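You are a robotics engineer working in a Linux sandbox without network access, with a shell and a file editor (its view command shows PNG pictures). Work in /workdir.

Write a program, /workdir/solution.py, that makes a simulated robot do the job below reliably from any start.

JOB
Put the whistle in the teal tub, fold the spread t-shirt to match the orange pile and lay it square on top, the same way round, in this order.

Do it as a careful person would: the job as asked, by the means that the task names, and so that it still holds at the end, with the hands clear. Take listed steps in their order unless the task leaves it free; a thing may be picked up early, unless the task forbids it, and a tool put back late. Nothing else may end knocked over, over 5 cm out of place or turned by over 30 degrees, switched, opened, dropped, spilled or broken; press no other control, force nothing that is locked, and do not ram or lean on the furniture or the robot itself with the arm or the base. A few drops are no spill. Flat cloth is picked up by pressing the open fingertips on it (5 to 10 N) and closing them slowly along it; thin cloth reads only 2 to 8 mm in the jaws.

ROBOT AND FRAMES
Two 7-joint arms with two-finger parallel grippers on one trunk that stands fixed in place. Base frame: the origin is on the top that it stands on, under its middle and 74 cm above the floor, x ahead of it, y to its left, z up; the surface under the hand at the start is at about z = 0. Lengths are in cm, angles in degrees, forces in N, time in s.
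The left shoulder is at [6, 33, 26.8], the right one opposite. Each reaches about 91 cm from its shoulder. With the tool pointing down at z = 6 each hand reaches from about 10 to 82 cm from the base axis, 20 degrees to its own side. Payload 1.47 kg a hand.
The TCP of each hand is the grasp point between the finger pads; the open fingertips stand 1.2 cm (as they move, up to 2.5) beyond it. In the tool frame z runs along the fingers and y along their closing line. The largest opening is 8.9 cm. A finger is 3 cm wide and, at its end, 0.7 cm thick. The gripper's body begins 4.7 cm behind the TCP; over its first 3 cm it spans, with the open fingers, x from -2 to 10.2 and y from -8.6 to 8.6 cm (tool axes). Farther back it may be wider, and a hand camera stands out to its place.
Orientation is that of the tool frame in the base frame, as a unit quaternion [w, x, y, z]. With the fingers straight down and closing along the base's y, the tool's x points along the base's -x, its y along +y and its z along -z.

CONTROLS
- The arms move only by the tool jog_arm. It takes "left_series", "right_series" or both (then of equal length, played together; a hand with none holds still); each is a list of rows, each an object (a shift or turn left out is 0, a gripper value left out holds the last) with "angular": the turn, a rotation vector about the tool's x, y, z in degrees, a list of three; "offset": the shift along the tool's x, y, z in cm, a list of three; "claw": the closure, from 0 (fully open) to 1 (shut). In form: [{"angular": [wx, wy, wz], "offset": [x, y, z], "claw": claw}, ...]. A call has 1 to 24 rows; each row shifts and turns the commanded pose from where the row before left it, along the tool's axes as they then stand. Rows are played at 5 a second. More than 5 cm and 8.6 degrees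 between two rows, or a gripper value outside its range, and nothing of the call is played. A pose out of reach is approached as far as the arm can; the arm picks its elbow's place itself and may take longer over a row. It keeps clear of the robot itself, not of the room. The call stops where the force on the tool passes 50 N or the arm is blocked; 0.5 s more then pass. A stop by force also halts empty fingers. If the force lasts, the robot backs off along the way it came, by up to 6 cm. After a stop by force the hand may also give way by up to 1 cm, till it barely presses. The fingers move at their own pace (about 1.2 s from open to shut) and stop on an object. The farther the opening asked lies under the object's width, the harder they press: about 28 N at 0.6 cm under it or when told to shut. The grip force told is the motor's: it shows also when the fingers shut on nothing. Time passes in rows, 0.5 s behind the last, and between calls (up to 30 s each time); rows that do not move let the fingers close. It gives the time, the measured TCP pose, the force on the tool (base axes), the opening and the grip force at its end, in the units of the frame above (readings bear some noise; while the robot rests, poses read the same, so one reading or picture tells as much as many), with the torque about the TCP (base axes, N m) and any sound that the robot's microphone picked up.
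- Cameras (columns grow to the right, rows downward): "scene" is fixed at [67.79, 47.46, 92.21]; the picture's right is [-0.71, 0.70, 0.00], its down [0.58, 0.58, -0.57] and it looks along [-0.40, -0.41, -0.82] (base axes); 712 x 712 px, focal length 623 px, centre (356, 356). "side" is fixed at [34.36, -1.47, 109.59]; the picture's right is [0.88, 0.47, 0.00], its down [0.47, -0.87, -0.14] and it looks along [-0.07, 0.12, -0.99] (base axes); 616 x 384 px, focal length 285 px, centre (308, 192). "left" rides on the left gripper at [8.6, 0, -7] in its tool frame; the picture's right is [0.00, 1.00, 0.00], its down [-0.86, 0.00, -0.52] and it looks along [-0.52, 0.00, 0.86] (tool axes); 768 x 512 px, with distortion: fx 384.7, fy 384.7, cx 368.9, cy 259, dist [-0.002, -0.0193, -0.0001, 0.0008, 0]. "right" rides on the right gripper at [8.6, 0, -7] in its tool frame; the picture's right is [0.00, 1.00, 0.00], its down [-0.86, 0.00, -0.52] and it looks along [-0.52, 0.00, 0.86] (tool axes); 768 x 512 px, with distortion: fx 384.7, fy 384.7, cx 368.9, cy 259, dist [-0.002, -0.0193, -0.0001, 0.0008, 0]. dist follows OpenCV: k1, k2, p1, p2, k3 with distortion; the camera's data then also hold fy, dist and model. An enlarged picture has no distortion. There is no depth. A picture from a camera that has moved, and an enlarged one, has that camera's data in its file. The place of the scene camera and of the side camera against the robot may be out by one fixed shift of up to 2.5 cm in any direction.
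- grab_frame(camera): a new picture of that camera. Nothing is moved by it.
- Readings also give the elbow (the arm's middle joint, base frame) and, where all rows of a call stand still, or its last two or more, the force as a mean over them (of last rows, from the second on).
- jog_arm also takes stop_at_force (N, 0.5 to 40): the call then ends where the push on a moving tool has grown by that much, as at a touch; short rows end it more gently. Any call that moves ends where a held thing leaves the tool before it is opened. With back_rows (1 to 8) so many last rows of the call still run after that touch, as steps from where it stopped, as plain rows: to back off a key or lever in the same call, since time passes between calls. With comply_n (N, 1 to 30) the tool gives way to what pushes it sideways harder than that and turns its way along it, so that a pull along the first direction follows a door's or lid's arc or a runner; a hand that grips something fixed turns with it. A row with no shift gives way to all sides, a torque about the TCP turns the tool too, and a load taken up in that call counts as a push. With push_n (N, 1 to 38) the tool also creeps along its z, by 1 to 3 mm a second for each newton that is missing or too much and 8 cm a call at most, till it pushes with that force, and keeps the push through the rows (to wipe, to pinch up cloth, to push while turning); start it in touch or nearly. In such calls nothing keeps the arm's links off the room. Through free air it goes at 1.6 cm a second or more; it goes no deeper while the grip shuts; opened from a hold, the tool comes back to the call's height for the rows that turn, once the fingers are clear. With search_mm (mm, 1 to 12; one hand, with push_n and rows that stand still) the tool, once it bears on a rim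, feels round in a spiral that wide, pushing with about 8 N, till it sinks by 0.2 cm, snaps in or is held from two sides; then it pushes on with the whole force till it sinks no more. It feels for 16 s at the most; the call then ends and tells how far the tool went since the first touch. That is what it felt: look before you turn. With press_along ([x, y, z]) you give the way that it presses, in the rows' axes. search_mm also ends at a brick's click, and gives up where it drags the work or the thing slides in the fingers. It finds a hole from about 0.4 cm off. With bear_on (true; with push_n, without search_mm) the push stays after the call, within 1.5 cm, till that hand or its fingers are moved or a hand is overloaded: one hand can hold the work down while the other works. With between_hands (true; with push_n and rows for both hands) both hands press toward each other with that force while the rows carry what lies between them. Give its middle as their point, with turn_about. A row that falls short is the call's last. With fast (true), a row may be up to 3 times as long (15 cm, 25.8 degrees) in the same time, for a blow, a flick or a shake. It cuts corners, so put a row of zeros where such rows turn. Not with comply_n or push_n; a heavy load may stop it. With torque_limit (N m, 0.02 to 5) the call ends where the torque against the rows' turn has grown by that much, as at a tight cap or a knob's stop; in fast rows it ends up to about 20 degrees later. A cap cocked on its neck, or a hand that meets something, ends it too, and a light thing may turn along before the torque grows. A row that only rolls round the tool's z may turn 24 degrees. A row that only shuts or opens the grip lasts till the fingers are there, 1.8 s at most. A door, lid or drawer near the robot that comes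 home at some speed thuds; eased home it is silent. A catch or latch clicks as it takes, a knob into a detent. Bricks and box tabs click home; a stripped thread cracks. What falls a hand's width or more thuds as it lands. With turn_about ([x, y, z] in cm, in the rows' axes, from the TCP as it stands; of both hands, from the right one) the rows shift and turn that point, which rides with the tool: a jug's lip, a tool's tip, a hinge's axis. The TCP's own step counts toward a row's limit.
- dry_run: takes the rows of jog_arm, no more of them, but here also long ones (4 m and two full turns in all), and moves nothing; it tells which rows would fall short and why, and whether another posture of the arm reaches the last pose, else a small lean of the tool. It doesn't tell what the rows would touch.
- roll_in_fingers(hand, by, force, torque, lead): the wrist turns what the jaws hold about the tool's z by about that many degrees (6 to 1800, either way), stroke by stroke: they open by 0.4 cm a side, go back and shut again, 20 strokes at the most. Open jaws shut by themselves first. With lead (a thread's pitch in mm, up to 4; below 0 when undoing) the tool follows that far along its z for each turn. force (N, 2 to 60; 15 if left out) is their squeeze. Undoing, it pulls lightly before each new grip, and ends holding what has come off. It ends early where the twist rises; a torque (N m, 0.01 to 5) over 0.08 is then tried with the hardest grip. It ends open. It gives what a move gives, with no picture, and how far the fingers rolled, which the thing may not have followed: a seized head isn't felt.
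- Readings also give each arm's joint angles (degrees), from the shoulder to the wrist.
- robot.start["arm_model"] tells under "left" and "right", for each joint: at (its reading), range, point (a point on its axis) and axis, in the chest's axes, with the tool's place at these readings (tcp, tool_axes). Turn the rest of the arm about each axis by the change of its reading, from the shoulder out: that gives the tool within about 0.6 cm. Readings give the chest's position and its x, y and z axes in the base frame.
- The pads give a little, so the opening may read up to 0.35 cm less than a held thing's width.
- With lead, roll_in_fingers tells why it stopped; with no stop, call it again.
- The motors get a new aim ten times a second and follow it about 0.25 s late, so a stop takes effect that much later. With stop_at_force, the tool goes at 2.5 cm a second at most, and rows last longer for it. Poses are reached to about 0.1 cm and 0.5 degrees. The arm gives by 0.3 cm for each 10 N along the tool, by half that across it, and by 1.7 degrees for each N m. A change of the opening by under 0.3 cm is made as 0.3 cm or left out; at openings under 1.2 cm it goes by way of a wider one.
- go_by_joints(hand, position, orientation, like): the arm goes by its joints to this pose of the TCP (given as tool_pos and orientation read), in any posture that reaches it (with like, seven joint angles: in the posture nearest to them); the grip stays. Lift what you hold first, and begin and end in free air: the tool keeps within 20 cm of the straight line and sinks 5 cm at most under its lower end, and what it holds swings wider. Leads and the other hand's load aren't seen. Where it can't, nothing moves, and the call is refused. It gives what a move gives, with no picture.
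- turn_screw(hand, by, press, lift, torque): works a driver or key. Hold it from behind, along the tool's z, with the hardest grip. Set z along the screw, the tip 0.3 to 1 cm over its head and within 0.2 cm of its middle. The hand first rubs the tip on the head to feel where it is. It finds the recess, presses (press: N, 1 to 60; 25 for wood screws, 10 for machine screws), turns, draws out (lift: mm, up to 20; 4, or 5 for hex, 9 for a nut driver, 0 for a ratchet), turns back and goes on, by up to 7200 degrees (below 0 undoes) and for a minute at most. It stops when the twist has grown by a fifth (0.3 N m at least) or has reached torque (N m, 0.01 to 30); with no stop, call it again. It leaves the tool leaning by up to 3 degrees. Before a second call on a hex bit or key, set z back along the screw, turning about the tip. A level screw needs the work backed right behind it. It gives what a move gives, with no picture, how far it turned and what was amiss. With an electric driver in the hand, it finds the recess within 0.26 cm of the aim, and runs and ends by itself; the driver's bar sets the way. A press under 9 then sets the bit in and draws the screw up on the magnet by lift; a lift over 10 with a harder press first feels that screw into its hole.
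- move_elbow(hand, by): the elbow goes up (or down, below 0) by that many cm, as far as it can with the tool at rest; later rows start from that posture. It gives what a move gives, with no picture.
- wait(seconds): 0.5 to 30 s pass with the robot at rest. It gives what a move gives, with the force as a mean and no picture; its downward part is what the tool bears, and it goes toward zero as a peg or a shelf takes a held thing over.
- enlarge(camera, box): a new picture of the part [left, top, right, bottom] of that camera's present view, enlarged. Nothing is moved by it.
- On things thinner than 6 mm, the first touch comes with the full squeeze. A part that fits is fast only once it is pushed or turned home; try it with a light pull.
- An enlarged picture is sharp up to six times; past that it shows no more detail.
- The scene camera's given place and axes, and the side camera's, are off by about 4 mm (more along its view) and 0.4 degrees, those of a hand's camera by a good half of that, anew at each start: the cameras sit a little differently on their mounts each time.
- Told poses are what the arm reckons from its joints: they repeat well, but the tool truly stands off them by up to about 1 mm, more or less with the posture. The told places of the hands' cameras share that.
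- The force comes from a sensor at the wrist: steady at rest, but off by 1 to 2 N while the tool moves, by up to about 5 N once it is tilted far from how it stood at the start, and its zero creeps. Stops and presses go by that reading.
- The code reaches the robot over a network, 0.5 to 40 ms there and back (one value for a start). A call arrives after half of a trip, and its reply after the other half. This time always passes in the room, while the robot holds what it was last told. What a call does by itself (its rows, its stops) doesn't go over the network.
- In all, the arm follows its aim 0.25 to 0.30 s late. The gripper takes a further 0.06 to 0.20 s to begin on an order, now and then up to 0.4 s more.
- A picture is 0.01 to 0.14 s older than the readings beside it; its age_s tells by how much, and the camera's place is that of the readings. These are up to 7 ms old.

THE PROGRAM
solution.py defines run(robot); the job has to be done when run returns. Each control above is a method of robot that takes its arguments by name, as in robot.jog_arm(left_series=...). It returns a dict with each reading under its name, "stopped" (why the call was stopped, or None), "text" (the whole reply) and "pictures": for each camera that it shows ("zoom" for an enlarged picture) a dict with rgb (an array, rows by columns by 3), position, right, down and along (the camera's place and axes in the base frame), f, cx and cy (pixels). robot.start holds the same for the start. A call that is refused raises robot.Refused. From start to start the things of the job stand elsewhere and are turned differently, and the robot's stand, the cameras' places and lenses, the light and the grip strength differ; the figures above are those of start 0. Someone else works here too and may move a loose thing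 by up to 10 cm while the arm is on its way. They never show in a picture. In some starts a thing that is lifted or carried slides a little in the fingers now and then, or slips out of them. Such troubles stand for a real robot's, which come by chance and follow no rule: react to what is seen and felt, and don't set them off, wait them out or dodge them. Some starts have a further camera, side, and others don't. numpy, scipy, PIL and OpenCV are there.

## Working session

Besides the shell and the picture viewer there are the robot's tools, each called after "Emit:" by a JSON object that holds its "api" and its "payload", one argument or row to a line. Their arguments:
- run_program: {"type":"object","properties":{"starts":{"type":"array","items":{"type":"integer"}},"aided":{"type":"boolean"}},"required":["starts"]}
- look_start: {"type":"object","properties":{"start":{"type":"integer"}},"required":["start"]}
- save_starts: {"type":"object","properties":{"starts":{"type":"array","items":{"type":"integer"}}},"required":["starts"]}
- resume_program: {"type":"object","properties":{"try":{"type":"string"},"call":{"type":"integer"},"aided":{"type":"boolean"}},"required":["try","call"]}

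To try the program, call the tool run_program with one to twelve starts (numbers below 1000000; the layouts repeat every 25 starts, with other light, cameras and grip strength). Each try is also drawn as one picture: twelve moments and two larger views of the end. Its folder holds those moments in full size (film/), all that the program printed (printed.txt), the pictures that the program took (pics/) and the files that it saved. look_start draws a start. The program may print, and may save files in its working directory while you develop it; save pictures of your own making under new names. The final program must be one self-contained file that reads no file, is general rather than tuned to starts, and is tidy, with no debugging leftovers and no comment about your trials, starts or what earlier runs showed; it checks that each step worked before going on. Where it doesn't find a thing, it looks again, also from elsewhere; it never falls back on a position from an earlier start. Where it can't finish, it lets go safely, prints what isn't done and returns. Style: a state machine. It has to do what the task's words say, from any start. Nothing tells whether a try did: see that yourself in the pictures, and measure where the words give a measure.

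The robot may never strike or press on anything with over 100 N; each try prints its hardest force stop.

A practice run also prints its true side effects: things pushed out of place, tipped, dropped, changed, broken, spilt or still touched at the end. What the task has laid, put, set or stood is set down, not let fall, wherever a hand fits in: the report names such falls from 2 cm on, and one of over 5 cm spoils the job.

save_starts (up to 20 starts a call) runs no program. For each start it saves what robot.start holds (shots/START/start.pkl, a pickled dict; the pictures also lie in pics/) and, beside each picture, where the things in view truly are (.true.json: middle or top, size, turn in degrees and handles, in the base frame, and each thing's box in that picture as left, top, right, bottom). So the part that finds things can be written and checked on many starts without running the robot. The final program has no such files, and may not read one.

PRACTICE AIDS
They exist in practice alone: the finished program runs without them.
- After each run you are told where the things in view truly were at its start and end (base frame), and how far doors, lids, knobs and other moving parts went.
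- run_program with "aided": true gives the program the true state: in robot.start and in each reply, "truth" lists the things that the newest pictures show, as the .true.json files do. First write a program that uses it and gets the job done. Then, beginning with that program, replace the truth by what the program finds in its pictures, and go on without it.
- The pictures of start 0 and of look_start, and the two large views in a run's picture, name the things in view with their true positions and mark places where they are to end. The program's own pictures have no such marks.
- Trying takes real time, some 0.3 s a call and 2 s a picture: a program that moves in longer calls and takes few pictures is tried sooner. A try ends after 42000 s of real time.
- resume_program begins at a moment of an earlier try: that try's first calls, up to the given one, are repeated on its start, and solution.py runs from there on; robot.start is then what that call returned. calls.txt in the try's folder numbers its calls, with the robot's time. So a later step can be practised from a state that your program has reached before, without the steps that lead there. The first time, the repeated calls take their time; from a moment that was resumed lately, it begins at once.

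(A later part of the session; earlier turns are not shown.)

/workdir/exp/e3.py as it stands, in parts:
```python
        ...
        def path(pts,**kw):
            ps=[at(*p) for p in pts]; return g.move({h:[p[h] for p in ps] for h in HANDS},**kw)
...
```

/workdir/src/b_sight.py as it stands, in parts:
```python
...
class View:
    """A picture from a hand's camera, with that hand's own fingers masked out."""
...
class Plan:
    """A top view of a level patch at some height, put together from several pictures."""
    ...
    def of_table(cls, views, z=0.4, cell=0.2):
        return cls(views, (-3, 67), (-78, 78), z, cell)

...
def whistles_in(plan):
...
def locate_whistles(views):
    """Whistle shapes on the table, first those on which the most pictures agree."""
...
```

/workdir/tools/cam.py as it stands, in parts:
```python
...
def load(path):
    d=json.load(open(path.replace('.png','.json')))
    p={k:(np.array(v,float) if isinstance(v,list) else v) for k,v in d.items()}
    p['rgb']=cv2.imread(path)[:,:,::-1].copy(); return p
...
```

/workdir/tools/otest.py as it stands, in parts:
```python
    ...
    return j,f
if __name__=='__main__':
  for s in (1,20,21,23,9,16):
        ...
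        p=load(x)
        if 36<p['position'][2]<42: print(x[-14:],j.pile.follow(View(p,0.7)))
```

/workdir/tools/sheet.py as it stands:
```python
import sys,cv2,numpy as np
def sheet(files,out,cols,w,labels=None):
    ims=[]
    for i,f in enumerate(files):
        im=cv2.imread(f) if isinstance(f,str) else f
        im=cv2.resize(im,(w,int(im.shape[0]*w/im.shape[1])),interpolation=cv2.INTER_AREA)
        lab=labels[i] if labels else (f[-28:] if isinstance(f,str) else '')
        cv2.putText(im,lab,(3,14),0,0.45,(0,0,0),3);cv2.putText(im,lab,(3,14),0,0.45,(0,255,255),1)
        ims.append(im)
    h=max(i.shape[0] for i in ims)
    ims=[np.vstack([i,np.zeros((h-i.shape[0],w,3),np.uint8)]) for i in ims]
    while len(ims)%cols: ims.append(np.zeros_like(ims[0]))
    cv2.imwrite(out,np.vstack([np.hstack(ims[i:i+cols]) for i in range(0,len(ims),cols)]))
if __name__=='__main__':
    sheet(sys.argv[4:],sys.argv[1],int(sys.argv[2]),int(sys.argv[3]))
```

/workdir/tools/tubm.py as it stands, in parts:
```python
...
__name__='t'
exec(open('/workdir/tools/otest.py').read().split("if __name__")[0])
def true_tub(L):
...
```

Emit:
{"api": "run_program", "payload": {
  "starts": [606,1003,1004,1012,1013,1015,1005,1008,1009,1011,1020,1031]
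}}

```text
start 606: the program ran to its end; ended at 87 s after 64 calls; force stops 4, the hardest at 86 N; side effects: none; picture: runs/018_start606/film.png
truly, at the start (base frame, cm): whistle middle [40.4, -38.8, 0.9], turned -112.0 degrees; teal tub top [18.1, 48.2, 0.4], turned 126.0 degrees; orange t-shirt middle [30.1, -4.0, 0.2], its own corners (two of the hem, then the upper outer ends) [[57.3, -20.3, 0.2], [54.7, 16.0, 0.3], [15.5, 22.5, 0.3], [19.4, -32.2, 0.3]], the middle of its top edge [7.8, -5.5, 0.2], 100% lying open; folded orange t-shirt middle [45.5, 45.3, 3.1], turned 91.0 degrees; folded orange t-shirt middle [44.7, 44.8, 1.0], turned 89.0 degrees
truly, at the end (base frame, cm): whistle middle [31.9, 20.6, 0.9], turned 163.0 degrees; teal tub top [18.1, 48.2, 0.4], turned 126.0 degrees; orange t-shirt middle [30.1, -4.0, 0.2], its own corners (two of the hem, then the upper outer ends) [[57.3, -20.3, 0.2], [54.7, 16.0, 0.3], [15.5, 22.5, 0.3], [19.4, -32.2, 0.3]], the middle of its top edge [7.8, -5.5, 0.2], 100% lying open; teal tub middle [18.1, 48.2, 2.0], turned 126.0 degrees
Stopped in FIND_WHISTLE: the hands cannot get above the table.
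Not done: the whistle is not in the tub.
Not done: the t-shirt does not lie folded on the pile.

start 1003: the program ran to its end; ended at 65 s after 49 calls; force stops 0; side effects: none; picture: runs/018_start1003/film.png
truly, at the start (base frame, cm): whistle middle [49.8, -34.1, 0.9], turned -58.0 degrees; teal tub top [18.5, 38.7, 0.4], turned 108.0 degrees; orange t-shirt middle [32.8, -5.5, 0.2], its own corners (two of the hem, then the upper outer ends) [[61.6, -18.8, 0.2], [55.1, 17.1, 0.3], [15.5, 19.3, 0.3], [25.2, -34.7, 0.3]], the middle of its top edge [10.8, -9.4, 0.2], 100% lying open; folded orange t-shirt middle [45.5, 40.3, 3.1], turned 91.0 degrees; folded orange t-shirt middle [44.7, 39.8, 1.0], turned 89.0 degrees
truly, at the end (base frame, cm): whistle middle [17.4, 38.3, 1.3], turned 115.0 degrees; teal tub top [18.4, 38.6, 0.4], turned 108.0 degrees; orange t-shirt middle [32.8, -5.5, 0.2], its own corners (two of the hem, then the upper outer ends) [[61.6, -18.8, 0.2], [55.1, 17.1, 0.3], [15.5, 19.3, 0.3], [25.2, -34.7, 0.3]], the middle of its top edge [10.8, -9.4, 0.2], 100% lying open; teal tub middle [18.4, 38.6, 2.0], turned 108.0 degrees; folded orange t-shirt middle [45.5, 40.3, 3.1], turned 91.0 degrees; folded orange t-shirt middle [44.7, 39.8, 1.0], turned 89.0 degrees

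start 1004: the program ran to its end; ended at 40 s after 30 calls; force stops 0; side effects: none; picture: runs/018_start1004/film.png
truly, at the start (base frame, cm): whistle middle [41.5, -20.2, 0.9], turned 170.0 degrees; teal tub top [19.6, 35.3, 0.4], turned 93.0 degrees; orange t-shirt middle [34.1, 0.9, 0.2], its own corners (two of the hem, then the upper outer ends) [[61.3, -15.5, 0.2], [58.7, 20.9, 0.3], [19.5, 27.4, 0.3], [23.3, -27.3, 0.3]], the middle of its top edge [11.7, -0.6, 0.2], 100% lying open; folded orange t-shirt middle [45.5, 45.3, 3.1], turned 91.0 degrees; folded orange t-shirt middle [44.7, 44.8, 1.0], turned 89.0 degrees; teal tub middle [19.6, 35.3, 2.0], turned 93.0 degrees
truly, at the end (base frame, cm): whistle middle [18.4, 35.5, 1.3], turned -70.0 degrees; teal tub top [19.8, 35.3, 0.4], turned 93.0 degrees; orange t-shirt middle [34.1, 0.9, 0.2], its own corners (two of the hem, then the upper outer ends) [[61.3, -15.5, 0.2], [58.7, 20.9, 0.3], [19.5, 27.4, 0.3], [23.3, -27.3, 0.3]], the middle of its top edge [11.7, -0.6, 0.2], 100% lying open; teal tub middle [19.8, 35.3, 2.0], turned 93.0 degrees; folded orange t-shirt middle [45.5, 45.3, 3.1], turned 91.0 degrees; folded orange t-shirt middle [44.7, 44.8, 1.0], turned 89.0 degrees

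start 1012: the program ran to its end; ended at 69 s after 50 calls; force stops 0; side effects: none; picture: runs/018_start1012/film.png
truly, at the start (base frame, cm): whistle middle [19.2, -30.0, 0.9], turned -56.0 degrees; teal tub top [19.5, 38.6, 0.4], turned 107.0 degrees; orange t-shirt middle [36.8, 1.7, 0.2], its own corners (two of the hem, then the upper outer ends) [[63.7, -15.2, 0.2], [61.8, 21.2, 0.3], [22.7, 28.4, 0.3], [25.5, -26.4, 0.3]], the middle of its top edge [14.4, 0.5, 0.2], 100% lying open; folded orange t-shirt middle [45.5, 45.3, 3.1], turned 91.0 degrees; folded orange t-shirt middle [44.7, 44.8, 1.0], turned 89.0 degrees; teal tub middle [19.5, 38.6, 2.0], turned 107.0 degrees
truly, at the end (base frame, cm): whistle middle [18.4, 38.1, 1.3], turned 114.0 degrees; teal tub top [19.3, 38.5, 0.4], turned 107.0 degrees; orange t-shirt middle [36.8, 1.7, 0.2], its own corners (two of the hem, then the upper outer ends) [[63.7, -15.2, 0.2], [61.8, 21.2, 0.3], [22.7, 28.4, 0.3], [25.5, -26.4, 0.3]], the middle of its top edge [14.4, 0.5, 0.2], 100% lying open; teal tub middle [19.3, 38.5, 2.0], turned 107.0 degrees; folded orange t-shirt middle [45.5, 45.3, 3.1], turned 91.0 degrees; folded orange t-shirt middle [44.7, 44.8, 1.0], turned 89.0 degrees

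start 1013: the program ran to its end; ended at 62 s after 49 calls; force stops 0; side effects: none; picture: runs/018_start1013/film.png
truly, at the start (base frame, cm): whistle middle [36.5, -38.6, 0.9], turned -19.0 degrees; teal tub top [22.0, 32.2, 0.4], turned 85.0 degrees; orange t-shirt middle [35.4, -7.3, 0.2], its own corners (two of the hem, then the upper outer ends) [[61.9, -24.8, 0.2], [60.8, 11.7, 0.3], [21.9, 19.7, 0.3], [23.5, -35.1, 0.3]], the middle of its top edge [13.0, -8.0, 0.2], 100% lying open; folded orange t-shirt middle [45.5, 35.3, 3.1], turned 91.0 degrees; folded orange t-shirt middle [44.7, 34.8, 1.0], turned 89.0 degrees; teal tub middle [22.0, 32.2, 2.0], turned 85.0 degrees
truly, at the end (base frame, cm): whistle middle [20.0, 32.2, 1.3], turned -66.0 degrees; teal tub top [21.7, 32.2, 0.4], turned 84.0 degrees; orange t-shirt middle [35.4, -7.3, 0.2], its own corners (two of the hem, then the upper outer ends) [[61.9, -24.8, 0.2], [60.8, 11.7, 0.3], [21.9, 19.7, 0.3], [23.5, -35.1, 0.3]], the middle of its top edge [13.0, -8.0, 0.2], 100% lying open; teal tub middle [21.7, 32.2, 2.0], turned 84.0 degrees; folded orange t-shirt middle [45.5, 35.3, 3.1], turned 91.0 degrees; folded orange t-shirt middle [44.7, 34.8, 1.0], turned 89.0 degrees

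start 1015: the program ran to its end; ended at 65 s after 49 calls; force stops 0; side effects: none; picture: runs/018_start1015/film.png
truly, at the start (base frame, cm): whistle middle [55.1, -31.3, 0.9], turned 95.0 degrees; teal tub top [20.2, 37.4, 0.4], turned 117.0 degrees; orange t-shirt middle [36.1, -8.6, 0.2], its own corners (two of the hem, then the upper outer ends) [[63.9, -23.9, 0.2], [59.9, 12.4, 0.3], [20.5, 17.3, 0.3], [26.5, -37.3, 0.3]], the middle of its top edge [13.8, -11.1, 0.2], 100% lying open; folded orange t-shirt middle [45.5, 35.3, 3.1], turned 91.0 degrees; folded orange t-shirt middle [44.7, 34.8, 1.0], turned 89.0 degrees; teal tub middle [20.2, 37.4, 2.0], turned 117.0 degrees
truly, at the end (base frame, cm): whistle middle [19.0, 36.7, 1.3], turned -42.0 degrees; teal tub top [20.4, 37.4, 0.4], turned 116.0 degrees; orange t-shirt middle [36.1, -8.6, 0.2], its own corners (two of the hem, then the upper outer ends) [[63.9, -23.9, 0.2], [59.9, 12.4, 0.3], [20.5, 17.3, 0.3], [26.5, -37.3, 0.3]], the middle of its top edge [13.8, -11.1, 0.2], 100% lying open; teal tub middle [20.4, 37.4, 2.0], turned 116.0 degrees; folded orange t-shirt middle [45.5, 35.3, 3.1], turned 91.0 degrees; folded orange t-shirt middle [44.7, 34.8, 1.0], turned 89.0 degrees

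start 1005: the program ran to its end; ended at 47 s after 33 calls; force stops 0; side effects: none; picture: runs/018_start1005/film.png
truly, at the start (base frame, cm): whistle middle [47.3, -29.2, 0.9], turned -80.0 degrees; teal tub top [14.5, 46.4, 0.4], turned 76.0 degrees; orange t-shirt middle [30.9, 1.9, 0.2], its own corners (two of the hem, then the upper outer ends) [[58.3, -14.1, 0.2], [55.3, 22.2, 0.3], [16.0, 28.2, 0.3], [20.5, -26.5, 0.3]], the middle of its top edge [8.6, 0.1, 0.2], 100% lying open; folded orange t-shirt middle [45.5, 45.3, 3.1], turned 91.0 degrees; folded orange t-shirt middle [44.7, 44.8, 1.0], turned 89.0 degrees
truly, at the end (base frame, cm): whistle middle [13.4, 46.6, 1.3], turned -76.0 degrees; teal tub top [14.5, 46.4, 0.4], turned 76.0 degrees; orange t-shirt middle [30.9, 1.9, 0.2], its own corners (two of the hem, then the upper outer ends) [[58.3, -14.1, 0.2], [55.3, 22.2, 0.3], [16.0, 28.2, 0.3], [20.5, -26.5, 0.3]], the middle of its top edge [8.6, 0.1, 0.2], 100% lying open; teal tub middle [14.5, 46.4, 2.0], turned 76.0 degrees; folded orange t-shirt middle [45.5, 45.3, 3.1], turned 91.0 degrees; folded orange t-shirt middle [44.7, 44.8, 1.0], turned 89.0 degrees

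start 1008: the program ran to its end; ended at 38 s after 30 calls; force stops 0; side effects: none; picture: runs/018_start1008/film.png
truly, at the start (base frame, cm): whistle middle [33.0, -37.2, 0.9], turned -102.0 degrees; teal tub top [21.3, 30.9, 0.4], turned 80.0 degrees; orange t-shirt middle [31.4, -7.2, 0.2], its own corners (two of the hem, then the upper outer ends) [[58.9, -23.0, 0.2], [55.6, 13.4, 0.3], [16.2, 19.0, 0.3], [21.3, -35.7, 0.3]], the middle of its top edge [9.1, -9.3, 0.2], 100% lying open; folded orange t-shirt middle [45.5, 35.3, 3.1], turned 91.0 degrees; folded orange t-shirt middle [44.7, 34.8, 1.0], turned 89.0 degrees; teal tub middle [21.3, 30.9, 2.0], turned 80.0 degrees
truly, at the end (base frame, cm): whistle middle [21.6, 30.3, 1.3], turned 126.0 degrees; teal tub top [21.3, 30.9, 0.4], turned 80.0 degrees; orange t-shirt middle [31.4, -7.2, 0.2], its own corners (two of the hem, then the upper outer ends) [[58.9, -23.0, 0.2], [55.6, 13.4, 0.3], [16.2, 19.0, 0.3], [21.3, -35.7, 0.3]], the middle of its top edge [9.1, -9.3, 0.2], 100% lying open; teal tub middle [21.3, 30.9, 2.0], turned 80.0 degrees; folded orange t-shirt middle [45.5, 35.3, 3.1], turned 91.0 degrees; folded orange t-shirt middle [44.7, 34.8, 1.0], turned 89.0 degrees

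start 1009: the program ran to its end; ended at 38 s after 30 calls; force stops 0; side effects: none; picture: runs/018_start1009/film.png
truly, at the start (base frame, cm): whistle middle [31.8, -31.1, 0.9], turned 133.0 degrees; teal tub top [22.6, 34.9, 0.4], turned 90.0 degrees; orange t-shirt middle [30.0, 2.1, 0.2], its own corners (two of the hem, then the upper outer ends) [[56.4, -15.5, 0.2], [55.5, 21.0, 0.3], [16.7, 29.1, 0.9], [18.0, -25.7, 0.3]], the middle of its top edge [7.6, 1.5, 0.2], 100% lying open; folded orange t-shirt middle [45.5, 45.3, 3.1], turned 91.0 degrees; teal tub middle [22.6, 34.9, 2.0], turned 90.0 degrees; folded orange t-shirt middle [44.7, 44.8, 1.0], turned 89.0 degrees
truly, at the end (base frame, cm): whistle middle [22.9, 34.7, 1.3], turned 162.0 degrees; teal tub top [22.7, 34.8, 0.4], turned 90.0 degrees; orange t-shirt middle [30.0, 2.1, 0.2], its own corners (two of the hem, then the upper outer ends) [[56.4, -15.5, 0.2], [55.5, 21.0, 0.3], [16.8, 29.1, 0.9], [18.0, -25.7, 0.3]], the middle of its top edge [7.6, 1.5, 0.2], 100% lying open; teal tub middle [22.7, 34.8, 2.0], turned 90.0 degrees; folded orange t-shirt middle [45.5, 45.3, 3.1], turned 91.0 degrees; folded orange t-shirt middle [44.7, 44.8, 1.0], turned 89.0 degrees

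start 1011: the program ran to its end; ended at 40 s after 30 calls; force stops 0; side effects: none; picture: runs/018_start1011/film.png
truly, at the start (base frame, cm): whistle middle [39.0, -24.7, 0.9], turned -64.0 degrees; teal tub top [20.2, 38.9, 0.4], turned 103.0 degrees; orange t-shirt middle [31.1, 0.3, 0.2], its own corners (two of the hem, then the upper outer ends) [[58.6, -15.6, 0.2], [55.3, 20.8, 0.3], [16.0, 26.5, 0.3], [20.9, -28.1, 0.3]], the middle of its top edge [8.8, -1.7, 0.2], 100% lying open; folded orange t-shirt middle [45.5, 45.3, 3.1], turned 91.0 degrees; folded orange t-shirt middle [44.7, 44.8, 1.0], turned 89.0 degrees; teal tub middle [20.2, 38.9, 2.0], turned 103.0 degrees
truly, at the end (base frame, cm): whistle middle [19.0, 38.7, 1.3], turned 111.0 degrees; teal tub top [20.0, 38.8, 0.4], turned 103.0 degrees; orange t-shirt middle [31.1, 0.3, 0.2], its own corners (two of the hem, then the upper outer ends) [[58.6, -15.6, 0.2], [55.3, 20.8, 0.3], [16.0, 26.5, 0.3], [20.9, -28.1, 0.3]], the middle of its top edge [8.8, -1.7, 0.2], 100% lying open; teal tub middle [20.0, 38.8, 2.0], turned 103.0 degrees; folded orange t-shirt middle [45.5, 45.3, 3.1], turned 91.0 degrees; folded orange t-shirt middle [44.7, 44.8, 1.0], turned 89.0 degrees

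start 1020: the program ran to its end; ended at 38 s after 30 calls; force stops 0; side effects: none; picture: runs/018_start1020/film.png
truly, at the start (base frame, cm): whistle middle [37.7, -31.5, 0.9], turned -43.0 degrees; teal tub top [21.6, 39.2, 0.4], turned 112.0 degrees; orange t-shirt middle [36.4, 2.0, 0.2], its own corners (two of the hem, then the upper outer ends) [[63.3, -14.7, 0.2], [61.3, 21.7, 0.3], [22.2, 28.7, 0.3], [25.3, -26.1, 0.3]], the middle of its top edge [14.0, 0.8, 0.2], 100% lying open; folded orange t-shirt middle [45.5, 45.3, 3.1], turned 91.0 degrees; folded orange t-shirt middle [44.7, 44.8, 1.0], turned 89.0 degrees; teal tub middle [21.6, 39.2, 2.0], turned 112.0 degrees
truly, at the end (base frame, cm): whistle middle [20.0, 39.2, 1.3], turned -54.0 degrees; teal tub top [21.6, 39.2, 0.4], turned 112.0 degrees; orange t-shirt middle [36.4, 2.0, 0.2], its own corners (two of the hem, then the upper outer ends) [[63.3, -14.7, 0.2], [61.3, 21.7, 0.3], [22.2, 28.7, 0.3], [25.3, -26.1, 0.3]], the middle of its top edge [14.0, 0.8, 0.2], 100% lying open; teal tub middle [21.6, 39.2, 2.0], turned 112.0 degrees; folded orange t-shirt middle [45.5, 45.3, 3.1], turned 91.0 degrees; folded orange t-shirt middle [44.7, 44.8, 1.0], turned 89.0 degrees

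start 1031: the program ran to its end; ended at 64 s after 42 calls; force stops 4, the hardest at 116 N; side effects: none; picture: runs/018_start1031/film.png
truly, at the start (base frame, cm): whistle middle [40.4, -38.8, 0.9], turned -112.0 degrees; teal tub top [18.1, 48.2, 0.4], turned 126.0 degrees; orange t-shirt middle [30.1, -4.0, 0.2], its own corners (two of the hem, then the upper outer ends) [[57.3, -20.4, 0.2], [54.7, 16.0, 0.3], [15.5, 22.5, 0.3], [19.4, -32.2, 0.3]], the middle of its top edge [7.8, -5.5, 0.2], 100% lying open; folded orange t-shirt middle [45.5, 45.3, 3.1], turned 91.0 degrees; folded orange t-shirt middle [44.7, 44.8, 1.0], turned 89.0 degrees; teal tub middle [18.1, 48.2, 2.0], turned 126.0 degrees
truly, at the end (base frame, cm): whistle middle [33.4, 19.7, 0.9], turned 169.0 degrees; teal tub top [18.1, 48.2, 0.4], turned 126.0 degrees; orange t-shirt middle [30.1, -4.0, 0.2], its own corners (two of the hem, then the upper outer ends) [[57.3, -20.4, 0.2], [54.7, 16.0, 0.3], [15.5, 22.5, 0.3], [19.4, -32.2, 0.3]], the middle of its top edge [7.8, -5.5, 0.2], 100% lying open; teal tub middle [18.1, 48.2, 2.0], turned 126.0 degrees
Stopped in FIND_WHISTLE: the hands cannot get above the table.
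Not done: the whistle is not in the tub.
Not done: the t-shirt does not lie folded on the pile.
```

```bash
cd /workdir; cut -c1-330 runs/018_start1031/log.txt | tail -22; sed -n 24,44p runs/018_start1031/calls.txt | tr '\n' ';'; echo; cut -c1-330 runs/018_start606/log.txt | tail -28
```

```text
[0] SURVEY t=0.0 real=0 l [42.1,19.3,24.9] F[0.0,0.0,0.0] w8.88 J[38,-18,-16,131,-5,66,-155] | r [43.1,-16.9,30.6] F[0.0,0.0,0.0] w8.88 J[85,-25,-51,118,-20,79,-139]
[9] FIND_WHISTLE t=13.6 real=63 l [38.3,44.0,36.7] F[-0.3,0.1,-0.1] w0.0 J[-34,-43,11,135,10,69,-9] | r [38.0,-23.0,45.0] F[-0.2,-0.2,-0.2] w0.0 J[22,-40,1,122,-8,78,23]
sighted [40.0, -40.44, 0.0] 57.93
[12] PICK_WHISTLE t=15.8 real=79 l [38.0,23.0,45.0] F[-0.4,-0.2,-0.3] w0.0 J[22,-40,1,122,-8,78,23] | r [38.0,-23.0,45.0] F[-0.1,0.0,-0.2] w0.0 J[22,-40,1,122,-8,78,23]
close right (0, 0) [40.06, -40.5, 0.0] 56.62 False
[20] grasp t=26.8 real=133 r [40.2,-40.3,3.0] F[0.0,0.0,0.3] w2.15 J[-3,2,-9,154,1,24,-69]
[21] PASS_WHISTLE t=27.9 real=139 l [26.0,52.0,45.0] F[-0.1,-0.3,0.0] w0.0 J[-44,-33,1,110,0,103,1] | r [40.1,-40.2,13.9] F[0.1,-0.1,-0.2] w2.15 J[-3,-16,-9,149,-3,47,-66]
!! stopped in row 13 (right hand): the force on the tool changed by as much as was asked; the commanded pose now lies on the row's line, as far along as the tool got []
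!! miss 0.73
[24] down t=36.0 real=183 r [32.0,20.0,2.9] F[0.0,-0.1,0.7] w2.15 J[63,38,1,98,-1,44,91]
  aimed [32.0, 20.0, 3.0]
[26] FIND_WHISTLE t=38.5 real=194 l [26.0,52.0,45.0] F[-0.2,-0.3,0.1] w0.0 J[-44,-33,1,110,0,103,1] | r [32.0,20.0,14.1] F[0.0,-0.2,-0.3] w3.05 J[63,28,2,94,-1,58,92]
sighted [9.73, 25.65, 0.0] 134.02
sighted [0.6, 66.6, 0.0] -3.48
[31] PICK_WHISTLE t=44.0 real=221 l [38.0,23.0,45.0] F[-0.8,-0.1,-0.3] w0.0 J[22,-41,1,122,-8,78,22] | r [38.0,-23.0,45.0] F[0.1,0.4,-0.4] w0.0 J[22,-40,1,122,-8,78,23]
!! travel stopped (left hand): the force on the tool passed its limit at 116 N (the readings are from after the stop); the commanded pose is now the measured one
!! travel stopped (left hand): the force on the tool passed its limit at 58 N (the readings are from after the stop); the commanded pose is now the measured one
[38] FIND_WHISTLE t=58.4 real=289 l [0.9,66.6,13.9] F[-0.2,0.0,-0.1] w4.0 J[-109,-18,10,151,4,47,54] | r [26.0,-52.0,45.0] F[0.1,0.1,0.0] w0.0 J[-44,-33,0,110,0,103,1]
!! travel stopped (left hand): the force on the tool passed its limit at 69 N (the readings are from after the stop); the commanded pose is now the measured one
!! travel stopped (left hand): the force on the tool passed its limit at 63 N (the readings are from after the stop); the commanded pose is now the measured one
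24 36.0 s jog_arm;25 37.2 s jog_arm;26 38.5 s jog_arm;27 40.6 s go_by_joints;28 42.8 s go_by_joints;29 44.0 s jog_arm;30 44.0 s grab_frame;31 44.1 s grab_frame;32 47.6 s go_by_joints;33 50.5 s go_by_joints;34 53.6 s go_by_joints;35 56.8 s go_by_joints;36 56.8 s dry_run;37 58.4 s jog_arm;38 58.4 s grab_frame;39 59.6 s go_by_joints;40 61.7 s go_by_joints;41 62.8 s go_by_joints;42 63.8 s jog_arm;
[0] SURVEY t=0.0 real=0 l [46.9,22.8,27.9] F[0.0,0.0,0.0] w8.88 J[77,-20,-55,120,-17,73,-151] | r [38.2,-8.8,32.9] F[0.0,0.0,0.0] w8.88 J[46,-15,-8,116,-2,79,-141]
[9] FIND_WHISTLE t=14.1 real=64 l [38.2,43.7,36.8] F[-0.1,0.1,0.0] w0.0 J[-32,-42,9,135,8,69,-7] | r [38.0,-23.0,45.0] F[-0.4,-0.1,0.5] w0.0 J[21,-40,1,122,-8,78,22]
sighted [39.75, -40.24, 0.0] 57.36
[12] PICK_WHISTLE t=17.0 real=82 l [38.0,23.0,45.0] F[0.0,0.1,0.0] w0.0 J[21,-40,1,122,-8,78,23] | r [38.0,-23.0,45.0] F[-0.4,-0.1,0.7] w0.0 J[21,-40,1,122,-8,78,22]
close right (0, 0) [41.07, -39.23, 0.0] 72.68 False
[20] grasp t=28.2 real=138 r [41.2,-38.9,3.0] F[-0.2,0.1,0.1] w2.2 J[0,3,-10,152,1,24,-83]
[21] PASS_WHISTLE t=29.4 real=144 l [26.0,52.0,45.0] F[0.2,0.0,0.2] w0.0 J[-44,-33,0,110,0,103,1] | r [41.0,-39.0,13.9] F[0.0,-0.1,-0.2] w2.2 J[0,-15,-10,148,-3,47,-80]
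!! stopped in row 13 (right hand): the force on the tool changed by as much as was asked; the commanded pose now lies on the row's line, as far along as the tool got []
!! miss 0.85
[24] down t=37.8 real=190 r [31.8,20.5,3.0] F[-0.3,0.0,0.9] w2.16 J[63,38,2,97,-1,45,91]
  aimed [31.8, 20.4, 3.0]
[26] FIND_WHISTLE t=40.3 real=201 l [26.0,52.0,45.0] F[0.1,0.0,0.3] w0.0 J[-44,-33,0,110,0,103,1] | r [31.8,20.3,14.0] F[-0.2,0.0,0.0] w3.08 J[63,28,2,94,-1,58,91]
sighted [36.49, 33.64, 0.0] 13.95
[35] PICK_WHISTLE t=51.3 real=257 l [40.0,44.0,45.0] F[-0.2,-0.1,0.1] w0.0 J[-23,-36,0,120,8,76,-24] | r [40.0,-44.0,45.0] F[-0.7,0.0,0.6] w0.0 J[-23,-36,0,119,9,77,-24]
close left (0, 0) [36.46, 33.7, 0.0] 5.44 True
!! stopped in row 2 (left hand): the force on the tool changed by as much as was asked; the commanded pose now lies on the row's line, as far along as the tool got []
!! miss 3.03
[42] grasp t=58.5 real=293 l [36.8,33.7,6.3] F[-0.8,-0.1,2.8] w4.0 J[-42,-16,45,161,20,32,-10]
[44] FIND_WHISTLE t=60.2 real=306 l [36.7,33.7,14.1] F[-0.5,0.1,0.1] w4.0 J[-37,-31,36,156,23,52,-14] | r [26.0,-52.0,45.0] F[0.1,-0.2,0.1] w0.0 J[-44,-33,0,110,0,103,1]
sighted [2.8, 66.5, 0.0] -177.79
[49] PICK_WHISTLE t=65.7 real=334 l [38.0,23.0,45.0] F[-0.2,0.0,0.0] w0.0 J[22,-40,1,122,-8,78,22] | r [38.0,-23.0,45.0] F[-0.5,-0.3,0.6] w0.0 J[22,-40,1,122,-8,78,22]
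!! travel stopped (left hand): the force on the tool passed its limit at 86 N (the readings are from after the stop); the commanded pose is now the measured one
!! travel stopped (left hand): the force on the tool passed its limit at 53 N (the readings are from after the stop); the commanded pose is now the measured one
close left (-20, 0) [-2.44, 68.66, 0.0] 110.94 False
[56] PICK_WHISTLE t=78.7 real=402 l [2.5,66.4,13.9] F[0.0,0.2,0.4] w4.0 J[-111,-19,15,151,7,48,61] | r [26.0,-52.0,45.0] F[-0.4,-0.2,-0.2] w0.0 J[-44,-33,0,110,0,103,1]
[60] FIND_WHISTLE t=81.3 real=416 l [-2.6,68.9,13.9] F[0.0,-0.1,0.1] w4.0 J[-106,-12,2,145,1,46,7] | r [26.0,-52.0,45.0] F[-0.5,-0.2,0.0] w0.0 J[-44,-33,0,110,0,103,1]
!! travel stopped (left hand): the force on the tool passed its limit at 82 N (the readings are from after the stop); the commanded pose is now the measured one
!! travel stopped (left hand): the force on the tool passed its limit at 63 N (the readings are from after the stop); the commanded pose is now the measured one
```

View /workdir/runs/018_start1031/film.png

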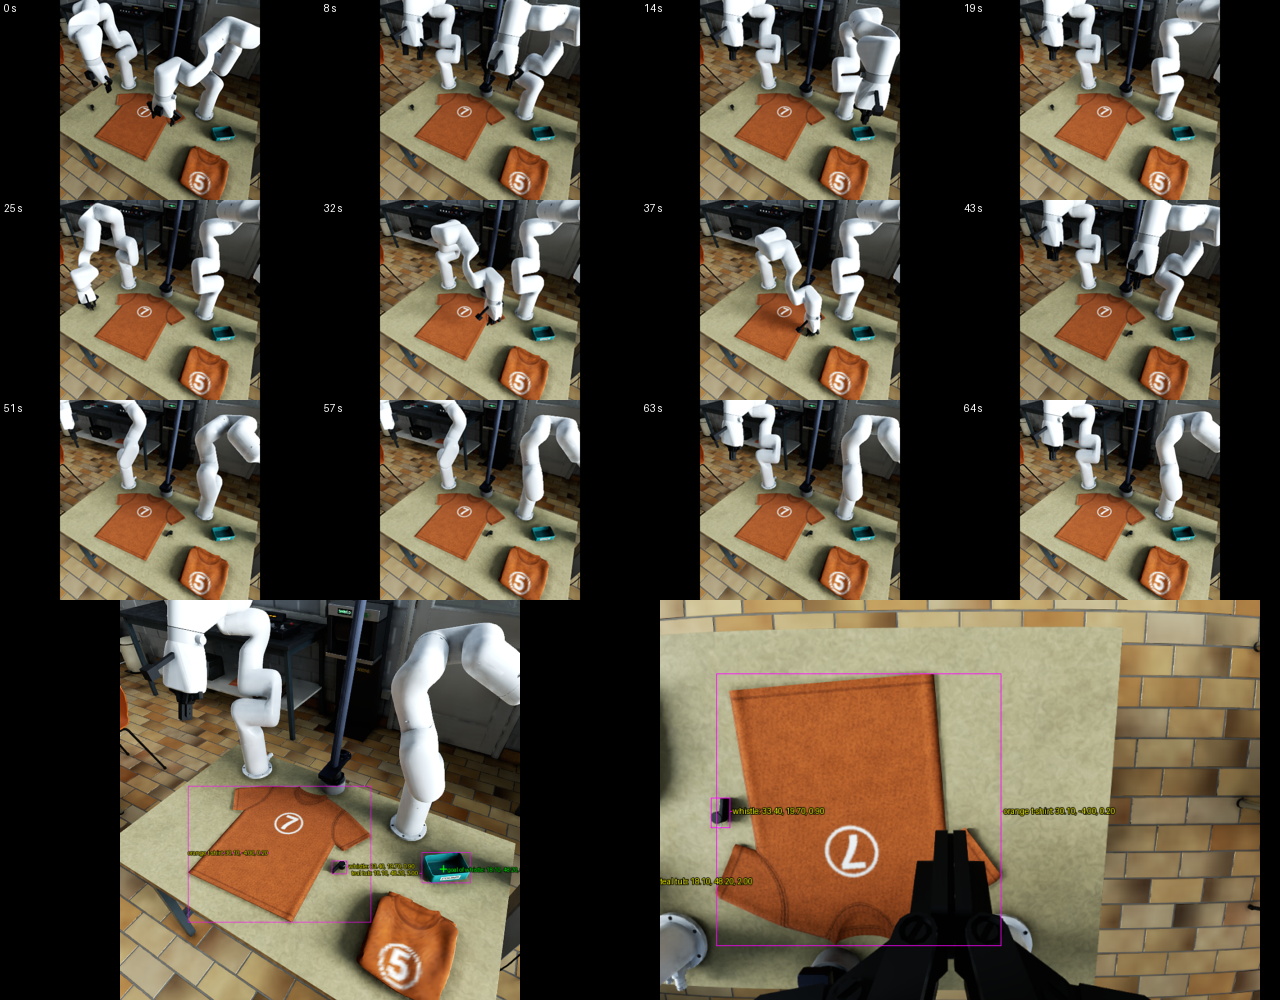

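```bash
cd /workdir && ls runs/018_start1031/film runs/018_start1031/pics | tr '\n' ' '; ls runs/018_start606/pics | grep png | tr '\n' ' '; python3 tools/sheet.py view/a.png 3 512 $(ls runs/018_start1031/pics/*.png | tail -3) $(ls runs/018_start1031/film/*scene* | sed -n 9,11p)
```

```text
runs/018_start1031/film: 00_0s.png 01_8s.png 02_14s.png 03_19s.png 04_25s.png 05_32s.png 06_37s.png 07_43s.png 08_51s.png 09_57s.png 10_63s.png 11_64s.png  runs/018_start1031/pics: 000_left.json 000_left.png 000_right.json 000_right.png 000_scene.json 000_scene.png 000_side.json 000_side.png 005_left.json 005_left.png 006_right.json 006_right.png 008_left.json 008_left.png 011_left.json 011_left.png 013_left.json 013_left.png 014_right.json 014_right.png 020_right.json 020_right.png 037_left.json 037_left.png 038_right.json 038_right.png 047_left.json 047_left.png 000_left.png 000_right.png 000_scene.png 000_side.png 005_left.png 006_right.png 008_left.png 011_left.png 013_left.png 014_right.png 020_right.png 037_left.png 038_right.png 042_left.png 043_right.png 049_left.png 058_left.png 059_right.png 068_left.png 073_left.png ls: cannot access 'runs/018_start1031/film/*scene*': No such file or directory
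```

View /workdir/view/a.png

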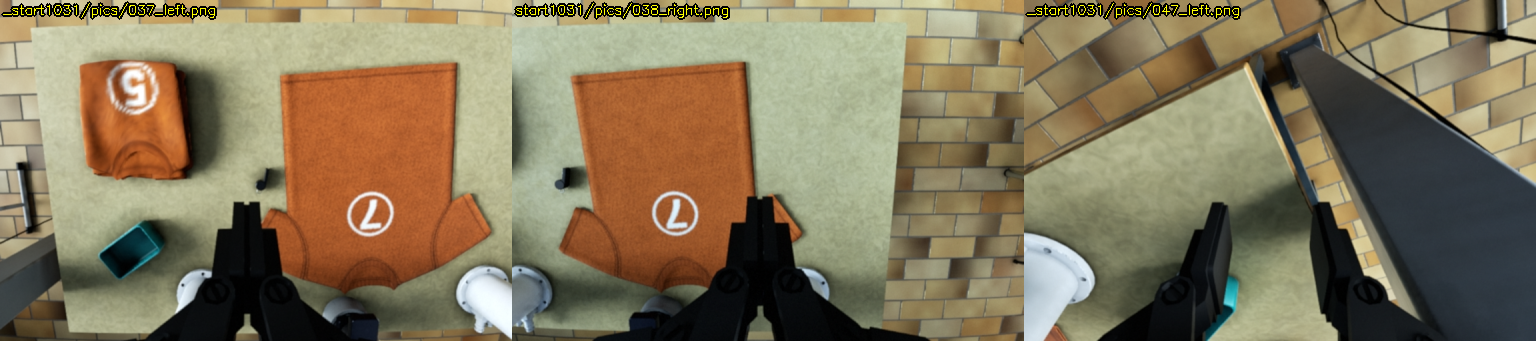

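```bash
cd /workdir && cat > tools/wsurv.py <<'E'
"""survey pairs of all runs: misses / false sightings of the whistle"""
import sys,glob,json
ARG=sys.argv[1:]; sys.argv=sys.argv[:1]
__name__='t'
exec(open('/workdir/tools/otest.py').read().split("if __name__")[0])
W={0:(51.2,-26.1),1:(28.8,-39.4),2:(22.9,-32.4),3:(49.8,-34.1),4:(41.5,-20.2),5:(47.3,-29.2),6:(40.4,-38.8),7:(39.6,-29.3),8:(33,-37.2),9:(31.8,-31.1),10:(41.6,-30.4),11:(39,-24.7),12:(19.2,-30.1),13:(36.5,-38.6),14:(30.9,-31.8),15:(55.1,-31.3),16:(37.8,27.3),17:(43.6,-24.4),18:(32.4,-18.5),19:(48.3,-39.6),20:(37.7,-31.5),21:(47.5,-23.7),22:(21.5,-28.8),23:(26.8,-28.4),24:(11.9,-18.5)}
def pairs(pat='0[01][0-9]_start*'):
    for d in sorted(glob.glob('/workdir/runs/'+pat)):
        if int(d.split('/')[-1][:3])<8: continue
        L=int(d.split('start')[1].split('_')[0])%25
        fs=sorted(f for f in glob.glob(d+'/pics/*.json') if '/000_' not in f and ('left' in f or 'right' in f))
        P=[np.array(json.load(open(f))['position']) for f in fs]
        A=[np.array(json.load(open(f))['along']) for f in fs]
        low=0; n=0
        for i in range(len(fs)-1):
            if P[i][2]<30:
                low+=1
                if np.sign(P[i][1])==(-1 if L==16 else 1) and P[i][0]<32 and abs(P[i][1])>27: break
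            if 'left' in fs[i] and 'right' in fs[i+1] and P[i][2]>50 and P[i+1][2]>50 and abs(P[i][1]+P[i+1][1])<2:
                n+=1
                if n>1: yield d.split('/')[-1].replace('_start','_')+':'+fs[i].split('/')[-1][:3],L,low,[f.replace('.json','.png') for f in fs[i:i+2]]
def one(c):
    name,L,low,fs=c
    V=[View(load(f),0.0) for f in fs]
    return name,L,low,fs,[w.barrel[:2].round(1).tolist() for w in locate_whistles(V)],[[w.barrel[:2].round(1).tolist() for w in whistles_in(Plan.of_table([v],0.9,0.15))] for v in V]
if ARG:
    import multiprocessing as mp, types
    import __main__; __main__.one=one; one.__module__='__main__'
    with mp.Pool(6) as p: R_=p.map(one,list(pairs()))
    pickle.dump(R_,open('/tmp/wsurv.pkl','wb'))
    ok=0
    for name,L,low,fs,ranked,per in R_:
        good=lambda p: math.dist(p,W[L])<(3 if not low else 11) or (low and 25<p[0]<56 and abs(p[1])<31)
        if ranked and all(good(p) for p in ranked) and len(ranked)==2: ok+=1
        else: print(name,'low',low,ranked,per if sum(map(len,per))!=len(ranked) else '')
    print(ok,len(R_))
E
nproc; time python3 tools/wsurv.py 1 | cut -c1-220
```

```text
2
008_101:013 low 0 [[28.7, -41.2], [0.4, 61.4]] 
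008_112:013 low 0 [[19.4, -30.0], [1.0, 67.1]] 
008_112:043 low 2 [[41.7, -22.6], [41.3, -23.0], [0.9, 66.9]] 
008_116:014 low 0 [[37.3, 26.5], [37.1, 26.8], [8.0, -26.1]] 
008_119:013 low 0 [[47.0, -39.9], [22.3, 71.7]] 
008_119:031 low 1 [[53.1, -34.9], [36.7, 71.5], [22.3, 71.8]] 
008_119:055 low 2 [[37.5, 23.6], [38.4, 22.6], [10.6, 67.2]] 
008_122:013 low 0 [[20.4, -30.6]] 
008_124:013 low 0 [[12.5, -19.7]] 
009_1:013 low 0 [[28.7, -41.0]] 
009_1:033 low 1 [[28.7, -40.9]] 
009_1:053 low 2 [[28.7, -41.0]] 
009_20:013 low 0 [[38.7, -32.8], [39.2, -32.2], [9.2, 26.4]] 
009_20:033 low 1 [[38.6, -32.8], [9.6, 26.6]] 
009_20:053 low 2 [[38.7, -32.8], [9.6, 26.5]] 
009_23:013 low 0 [[26.0, -27.9]] 
009_23:033 low 1 [[26.1, -28.0]] 
009_23:053 low 2 [[26.1, -28.0]] 
009_9:013 low 0 [[30.9, -30.3], [31.1, -30.8], [15.9, 67.4], [22.6, 27.9]] 
009_9:033 low 1 [[30.9, -30.2], [31.1, -30.8], [15.5, 67.5], [25.3, 26.5]] 
009_9:052 low 2 [[30.9, -30.4], [31.1, -30.7], [15.6, 67.5], [19.2, 10.9]] 
010_103:013 low 0 [[53.7, 29.5], [50.2, -35.1], [1.1, 63.6]] 
010_103:025 low 1 [[50.1, -35.1], [1.3, 63.5]] 
010_109:013 low 0 [[31.3, -30.5], [31.7, -30.8], [36.3, 71.6], [22.0, 71.7], [23.3, 27.2], [10.3, 67.0]] 
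010_115:013 low 0 [[54.5, -30.3], [36.1, 23.9]] 
010_115:041 low 3 [[15.5, 40.4], [36.5, 23.6]] 
010_115:062 low 4 [[15.9, 40.7], [36.8, 23.6]] 
010_115:081 low 5 [[16.0, 40.8], [2.1, 60.8], [36.6, 23.5]] 
010_120:013 low 0 [[38.3, -32.8]] 
010_120:041 low 3 [] 
010_120:061 low 4 [] 
010_120:080 low 5 [] 
010_222:013 low 0 [[21.5, -30.5], [10.5, 27.7]] 
010_222:037 low 1 [[38.1, -18.2], [38.6, -18.7], [24.0, 43.5]] 
011_203:013 low 0 [[51.2, -35.3], [1.7, 63.9]] 
011_209:013 low 0 [[31.2, -30.4], [31.9, -30.2], [22.9, 27.2], [10.7, 66.8]] 
011_209:041 low 3 [[23.2, 27.2], [10.7, 66.7]] 
011_209:068 low 7 [[10.7, 66.7]] 
011_209:087 low 8 [] 
011_209:106 low 9 [[17.9, 7.9]] 
011_215:013 low 0 [[54.9, -30.2]] 
011_215:041 low 3 [] 
011_215:062 low 4 [] 
011_215:082 low 5 [[21.1, 35.2]] 
011_220:013 low 0 [[38.8, -32.2], [9.7, 67.3]] 
011_220:041 low 3 [[9.7, 67.3]] 
011_220:061 low 4 [[9.6, 67.3]] 
011_220:081 low 5 [[9.7, 67.4]] 
011_322:013 low 0 [[21.0, -29.8]] 
013_300:013 low 0 [[51.6, -27.3], [51.1, -26.4], [36.4, 72.5], [22.0, 72.7]] 
013_302:013 low 0 [[21.3, 28.1], [23.8, -31.6], [2.5, 67.0]] 
013_302:036 low 1 [[39.3, -23.6], [39.6, -23.0], [21.7, 27.9], [1.2, 67.0]] 
013_302:065 low 4 [[1.2, 67.0]] 
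013_302:083 low 5 [[2.0, 66.9]] 
013_302:103 low 6 [[1.8, 67.0]] 
013_304:013 low 0 [[40.4, -19.9], [42.2, -20.9], [36.1, 72.0], [21.6, 72.3]] 
013_306:013 low 0 [[40.3, -40.6]] 
013_306:037 low 1 [[32.8, 19.6]] 
013_307:013 low 0 [[39.2, -30.8], [39.2, -31.1], [10.0, 26.5]] 
013_308:013 low 0 [[33.2, -38.4]] 
013_308:041 low 3 [] 
013_308:061 low 4 [] 
013_308:080 low 5 [] 
013_309:013 low 0 [[31.0, -30.7], [32.0, -31.0], [23.0, 27.7], [2.4, 66.5], [9.6, 26.6]] 
013_310:041 low 3 [[9.6, 26.9]] 
013_310:061 low 4 [] 
013_310:080 low 5 [] 
013_311:013 low 0 [[39.6, -25.8]] 
013_312:013 low 0 [[20.0, -30.7]] 
013_316:043 low 3 [] 
013_316:048 low 3 [] 
013_316:053 low 3 [] 
014_401:013 low 0 [[29.0, -40.8], [1.1, 61.1]] 
014_401:041 low 3 [[1.1, 61.1]] 
014_401:063 low 4 [[1.1, 61.1]] 
014_401:082 low 5 [[1.1, 61.1]] 
014_406:013 low 0 [[40.0, -40.0]] 
014_406:038 low 1 [[30.7, 19.5], [9.9, 67.1]] 
014_409:013 low 0 [[30.8, -30.7], [30.9, -30.7], [22.9, 27.4]] 
014_412:013 low 0 [[19.3, -30.1], [1.6, 67.0]] 
014_412:038 low 1 [[41.7, -22.8], [41.2, -22.5], [1.5, 67.1]] 
014_413:013 low 0 [[37.9, -39.1], [0.5, 61.4]] 
014_413:041 low 3 [[18.3, 37.3], [0.4, 61.4]] 
014_413:061 low 4 [[0.4, 61.4]] 
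014_413:081 low 5 [[0.5, 61.4]] 
014_416:041 low 3 [] 
014_416:054 low 3 [] 
014_416:074 low 4 [] 
014_416:093 low 5 [] 
014_419:013 low 0 [[47.1, -39.4], [10.5, 66.4], [1.0, 66.5]] 
014_419:038 low 1 [[37.5, 23.0], [37.8, 22.4], [10.5, 66.4], [1.2, 66.4]] 
014_423:013 low 0 [[26.2, -28.5]] 
014_424:013 low 0 [[12.3, -19.3]] 
015_501:013 low 0 [[28.8, -40.6], [36.4, 67.8]] 
015_501:041 low 3 [] 
015_501:059 low 4 [[36.3, 67.8]] 
015_501:079 low 5 [] 
015_503:013 low 0 [[50.3, -35.5], [0.9, 63.7]] 
015_503:036 low 1 [[32.1, 18.6], [0.9, 63.7], [11.8, 28.9]] 
015_505:013 low 0 [[47.4, -30.6]] 
015_508:013 low 0 [[33.6, -37.0], [20.5, 57.6]] 
015_510:013 low 0 [[42.4, -29.5], [42.4, -29.3], [22.0, 72.0], [10.4, 67.3]] 
015_513:013 low 0 [[37.8, -39.1], [1.2, 60.8], [34.9, 25.2]] 
015_513:037 low 1 [[38.8, 16.3], [37.7, 17.1], [15.9, 56.9], [2.9, 60.7], [35.0, 25.1]] 
015_513:064 low 4 [[0.3, 60.7], [38.1, 24.0]] 
015_513:084 low 5 [[0.3, 61.8]] 
015_513:103 low 6 [[2.1, 60.6]] 
015_515:013 low 0 [[54.8, -29.9], [36.3, 67.4], [22.1, 67.4]] 
015_515:037 low 1 [[37.2, 15.3], [37.0, 15.5], [36.3, 67.4], [21.9, 67.7], [1.7, 61.1]] 
015_515:064 low 4 [[15.5, 40.4], [36.3, 67.4], [21.9, 67.5]] 
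015_515:083 low 5 [[16.0, 39.7], [36.3, 67.4], [21.9, 67.5], [1.4, 61.3]] 
015_515:103 low 6 [[15.5, 40.6], [36.4, 67.4], [22.0, 67.4], [-0.1, 61.2]] 
015_516:041 low 3 [[41.4, -57.9]] 
015_516:055 low 3 [] 
015_516:075 low 4 [] 
015_516:094 low 5 [[41.4, -57.8]] 
015_520:013 low 0 [[38.8, -32.5]] 
015_520:041 low 3 [] 
015_520:060 low 4 [] 
015_520:078 low 5 [] 
015_522:013 low 0 [[21.2, -30.2]] 
017_602:013 low 0 [[22.0, 72.2], [23.7, -31.0]] 
017_604:013 low 0 [[40.2, -20.2], [41.0, -20.7], [21.7, 28.4]] 
017_606:013 low 0 [[39.8, -39.9]] 
017_606:037 low 1 [[32.1, 18.9], [2.5, 66.6]] 
017_609:013 low 0 [[30.9, -30.1], [30.7, -30.8], [22.4, 28.1], [9.9, 67.3]] 
017_612:013 low 0 [[19.8, -30.6], [1.1, 66.9]] 
017_612:038 low 1 [[41.2, -23.4], [41.7, -23.0], [0.9, 66.9]] 
017_619:013 low 0 [[46.9, -39.4], [10.9, 66.9], [1.3, 67.1]] 
017_619:038 low 1 [[37.7, 23.2], [38.9, 22.5], [1.4, 67.0]] 
017_624:013 low 0 [[12.2, -19.5]] 
017_624:037 low 1 [[36.0, -15.3]] 
018_1003:013 low 0 [[50.6, -35.0], [11.3, 61.8], [1.2, 63.6]] 
018_1003:037 low 1 [[32.0, 19.6], [20.3, 62.2], [11.2, 61.9], [1.8, 63.6]] 
018_1004:013 low 0 [[40.2, -20.1], [40.6, -20.4], [0.8, 66.2]] 
018_1005:013 low 0 [[47.6, -30.8], [47.6, -30.3], [1.0, 67.4]] 
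018_1008:013 low 0 [[32.5, -38.7], [1.0, 61.2]] 
018_1009:013 low 0 [[31.1, -30.7], [31.7, -30.1], [22.0, 71.8], [23.2, 27.1]] 
018_1012:013 low 0 [[19.7, -30.7]] 
018_1013:013 low 0 [[37.6, -39.0], [0.8, 61.4]] 
018_1013:036 low 1 [[38.7, 16.3], [37.7, 16.7], [0.7, 61.4]] 
018_1015:013 low 0 [[54.7, -30.2]] 
018_1020:013 low 0 [[38.6, -31.9], [37.7, -30.6], [10.3, 66.8]] 
018_1031:013 low 0 [[40.0, -40.4], [9.7, 25.7], [1.1, 66.6]] 
018_1031:037 low 1 [[9.7, 25.7], [0.6, 66.6], [33.6, 17.8]] 
018_606:013 low 0 [[39.7, -40.2], [12.7, 50.4]] 
018_606:037 low 1 [] 
018_606:042 low 1 [[36.5, 33.6], [30.6, 20.6], [23.8, 67.3]] 
018_606:058 low 2 [[2.8, 66.5]] 
33 182
real	2m15.870s
user	3m59.019s
sys	0m26.021s
```

```bash
cd /workdir && python3 - <<'E'
import glob,sys,cv2,numpy as np
sys.path.insert(0,'tools')
from cam import load,project
T=[]
for L in range(25):
    ds=[d for d in sorted(glob.glob('runs/01[34578]_start*')) if int(d.split('start')[1])%25==L]
    f=sorted(x for x in glob.glob(ds[-1]+'/pics/*.png') if '/000_' not in x)[:2]
    a=cv2.imread(f[0]); b=cv2.imread(f[1])
    im=cv2.resize(np.hstack([a[:,:420],b[:,350:]]),(305,186),interpolation=cv2.INTER_AREA); cv2.putText(im,str(L),(140,14),0,.5,(0,0,255),2); T.append(im)
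cv2.imwrite('view/a.png',np.vstack([np.hstack(T[i:i+5]) for i in range(0,25,5)]))
E
```

```text
(no output)
```

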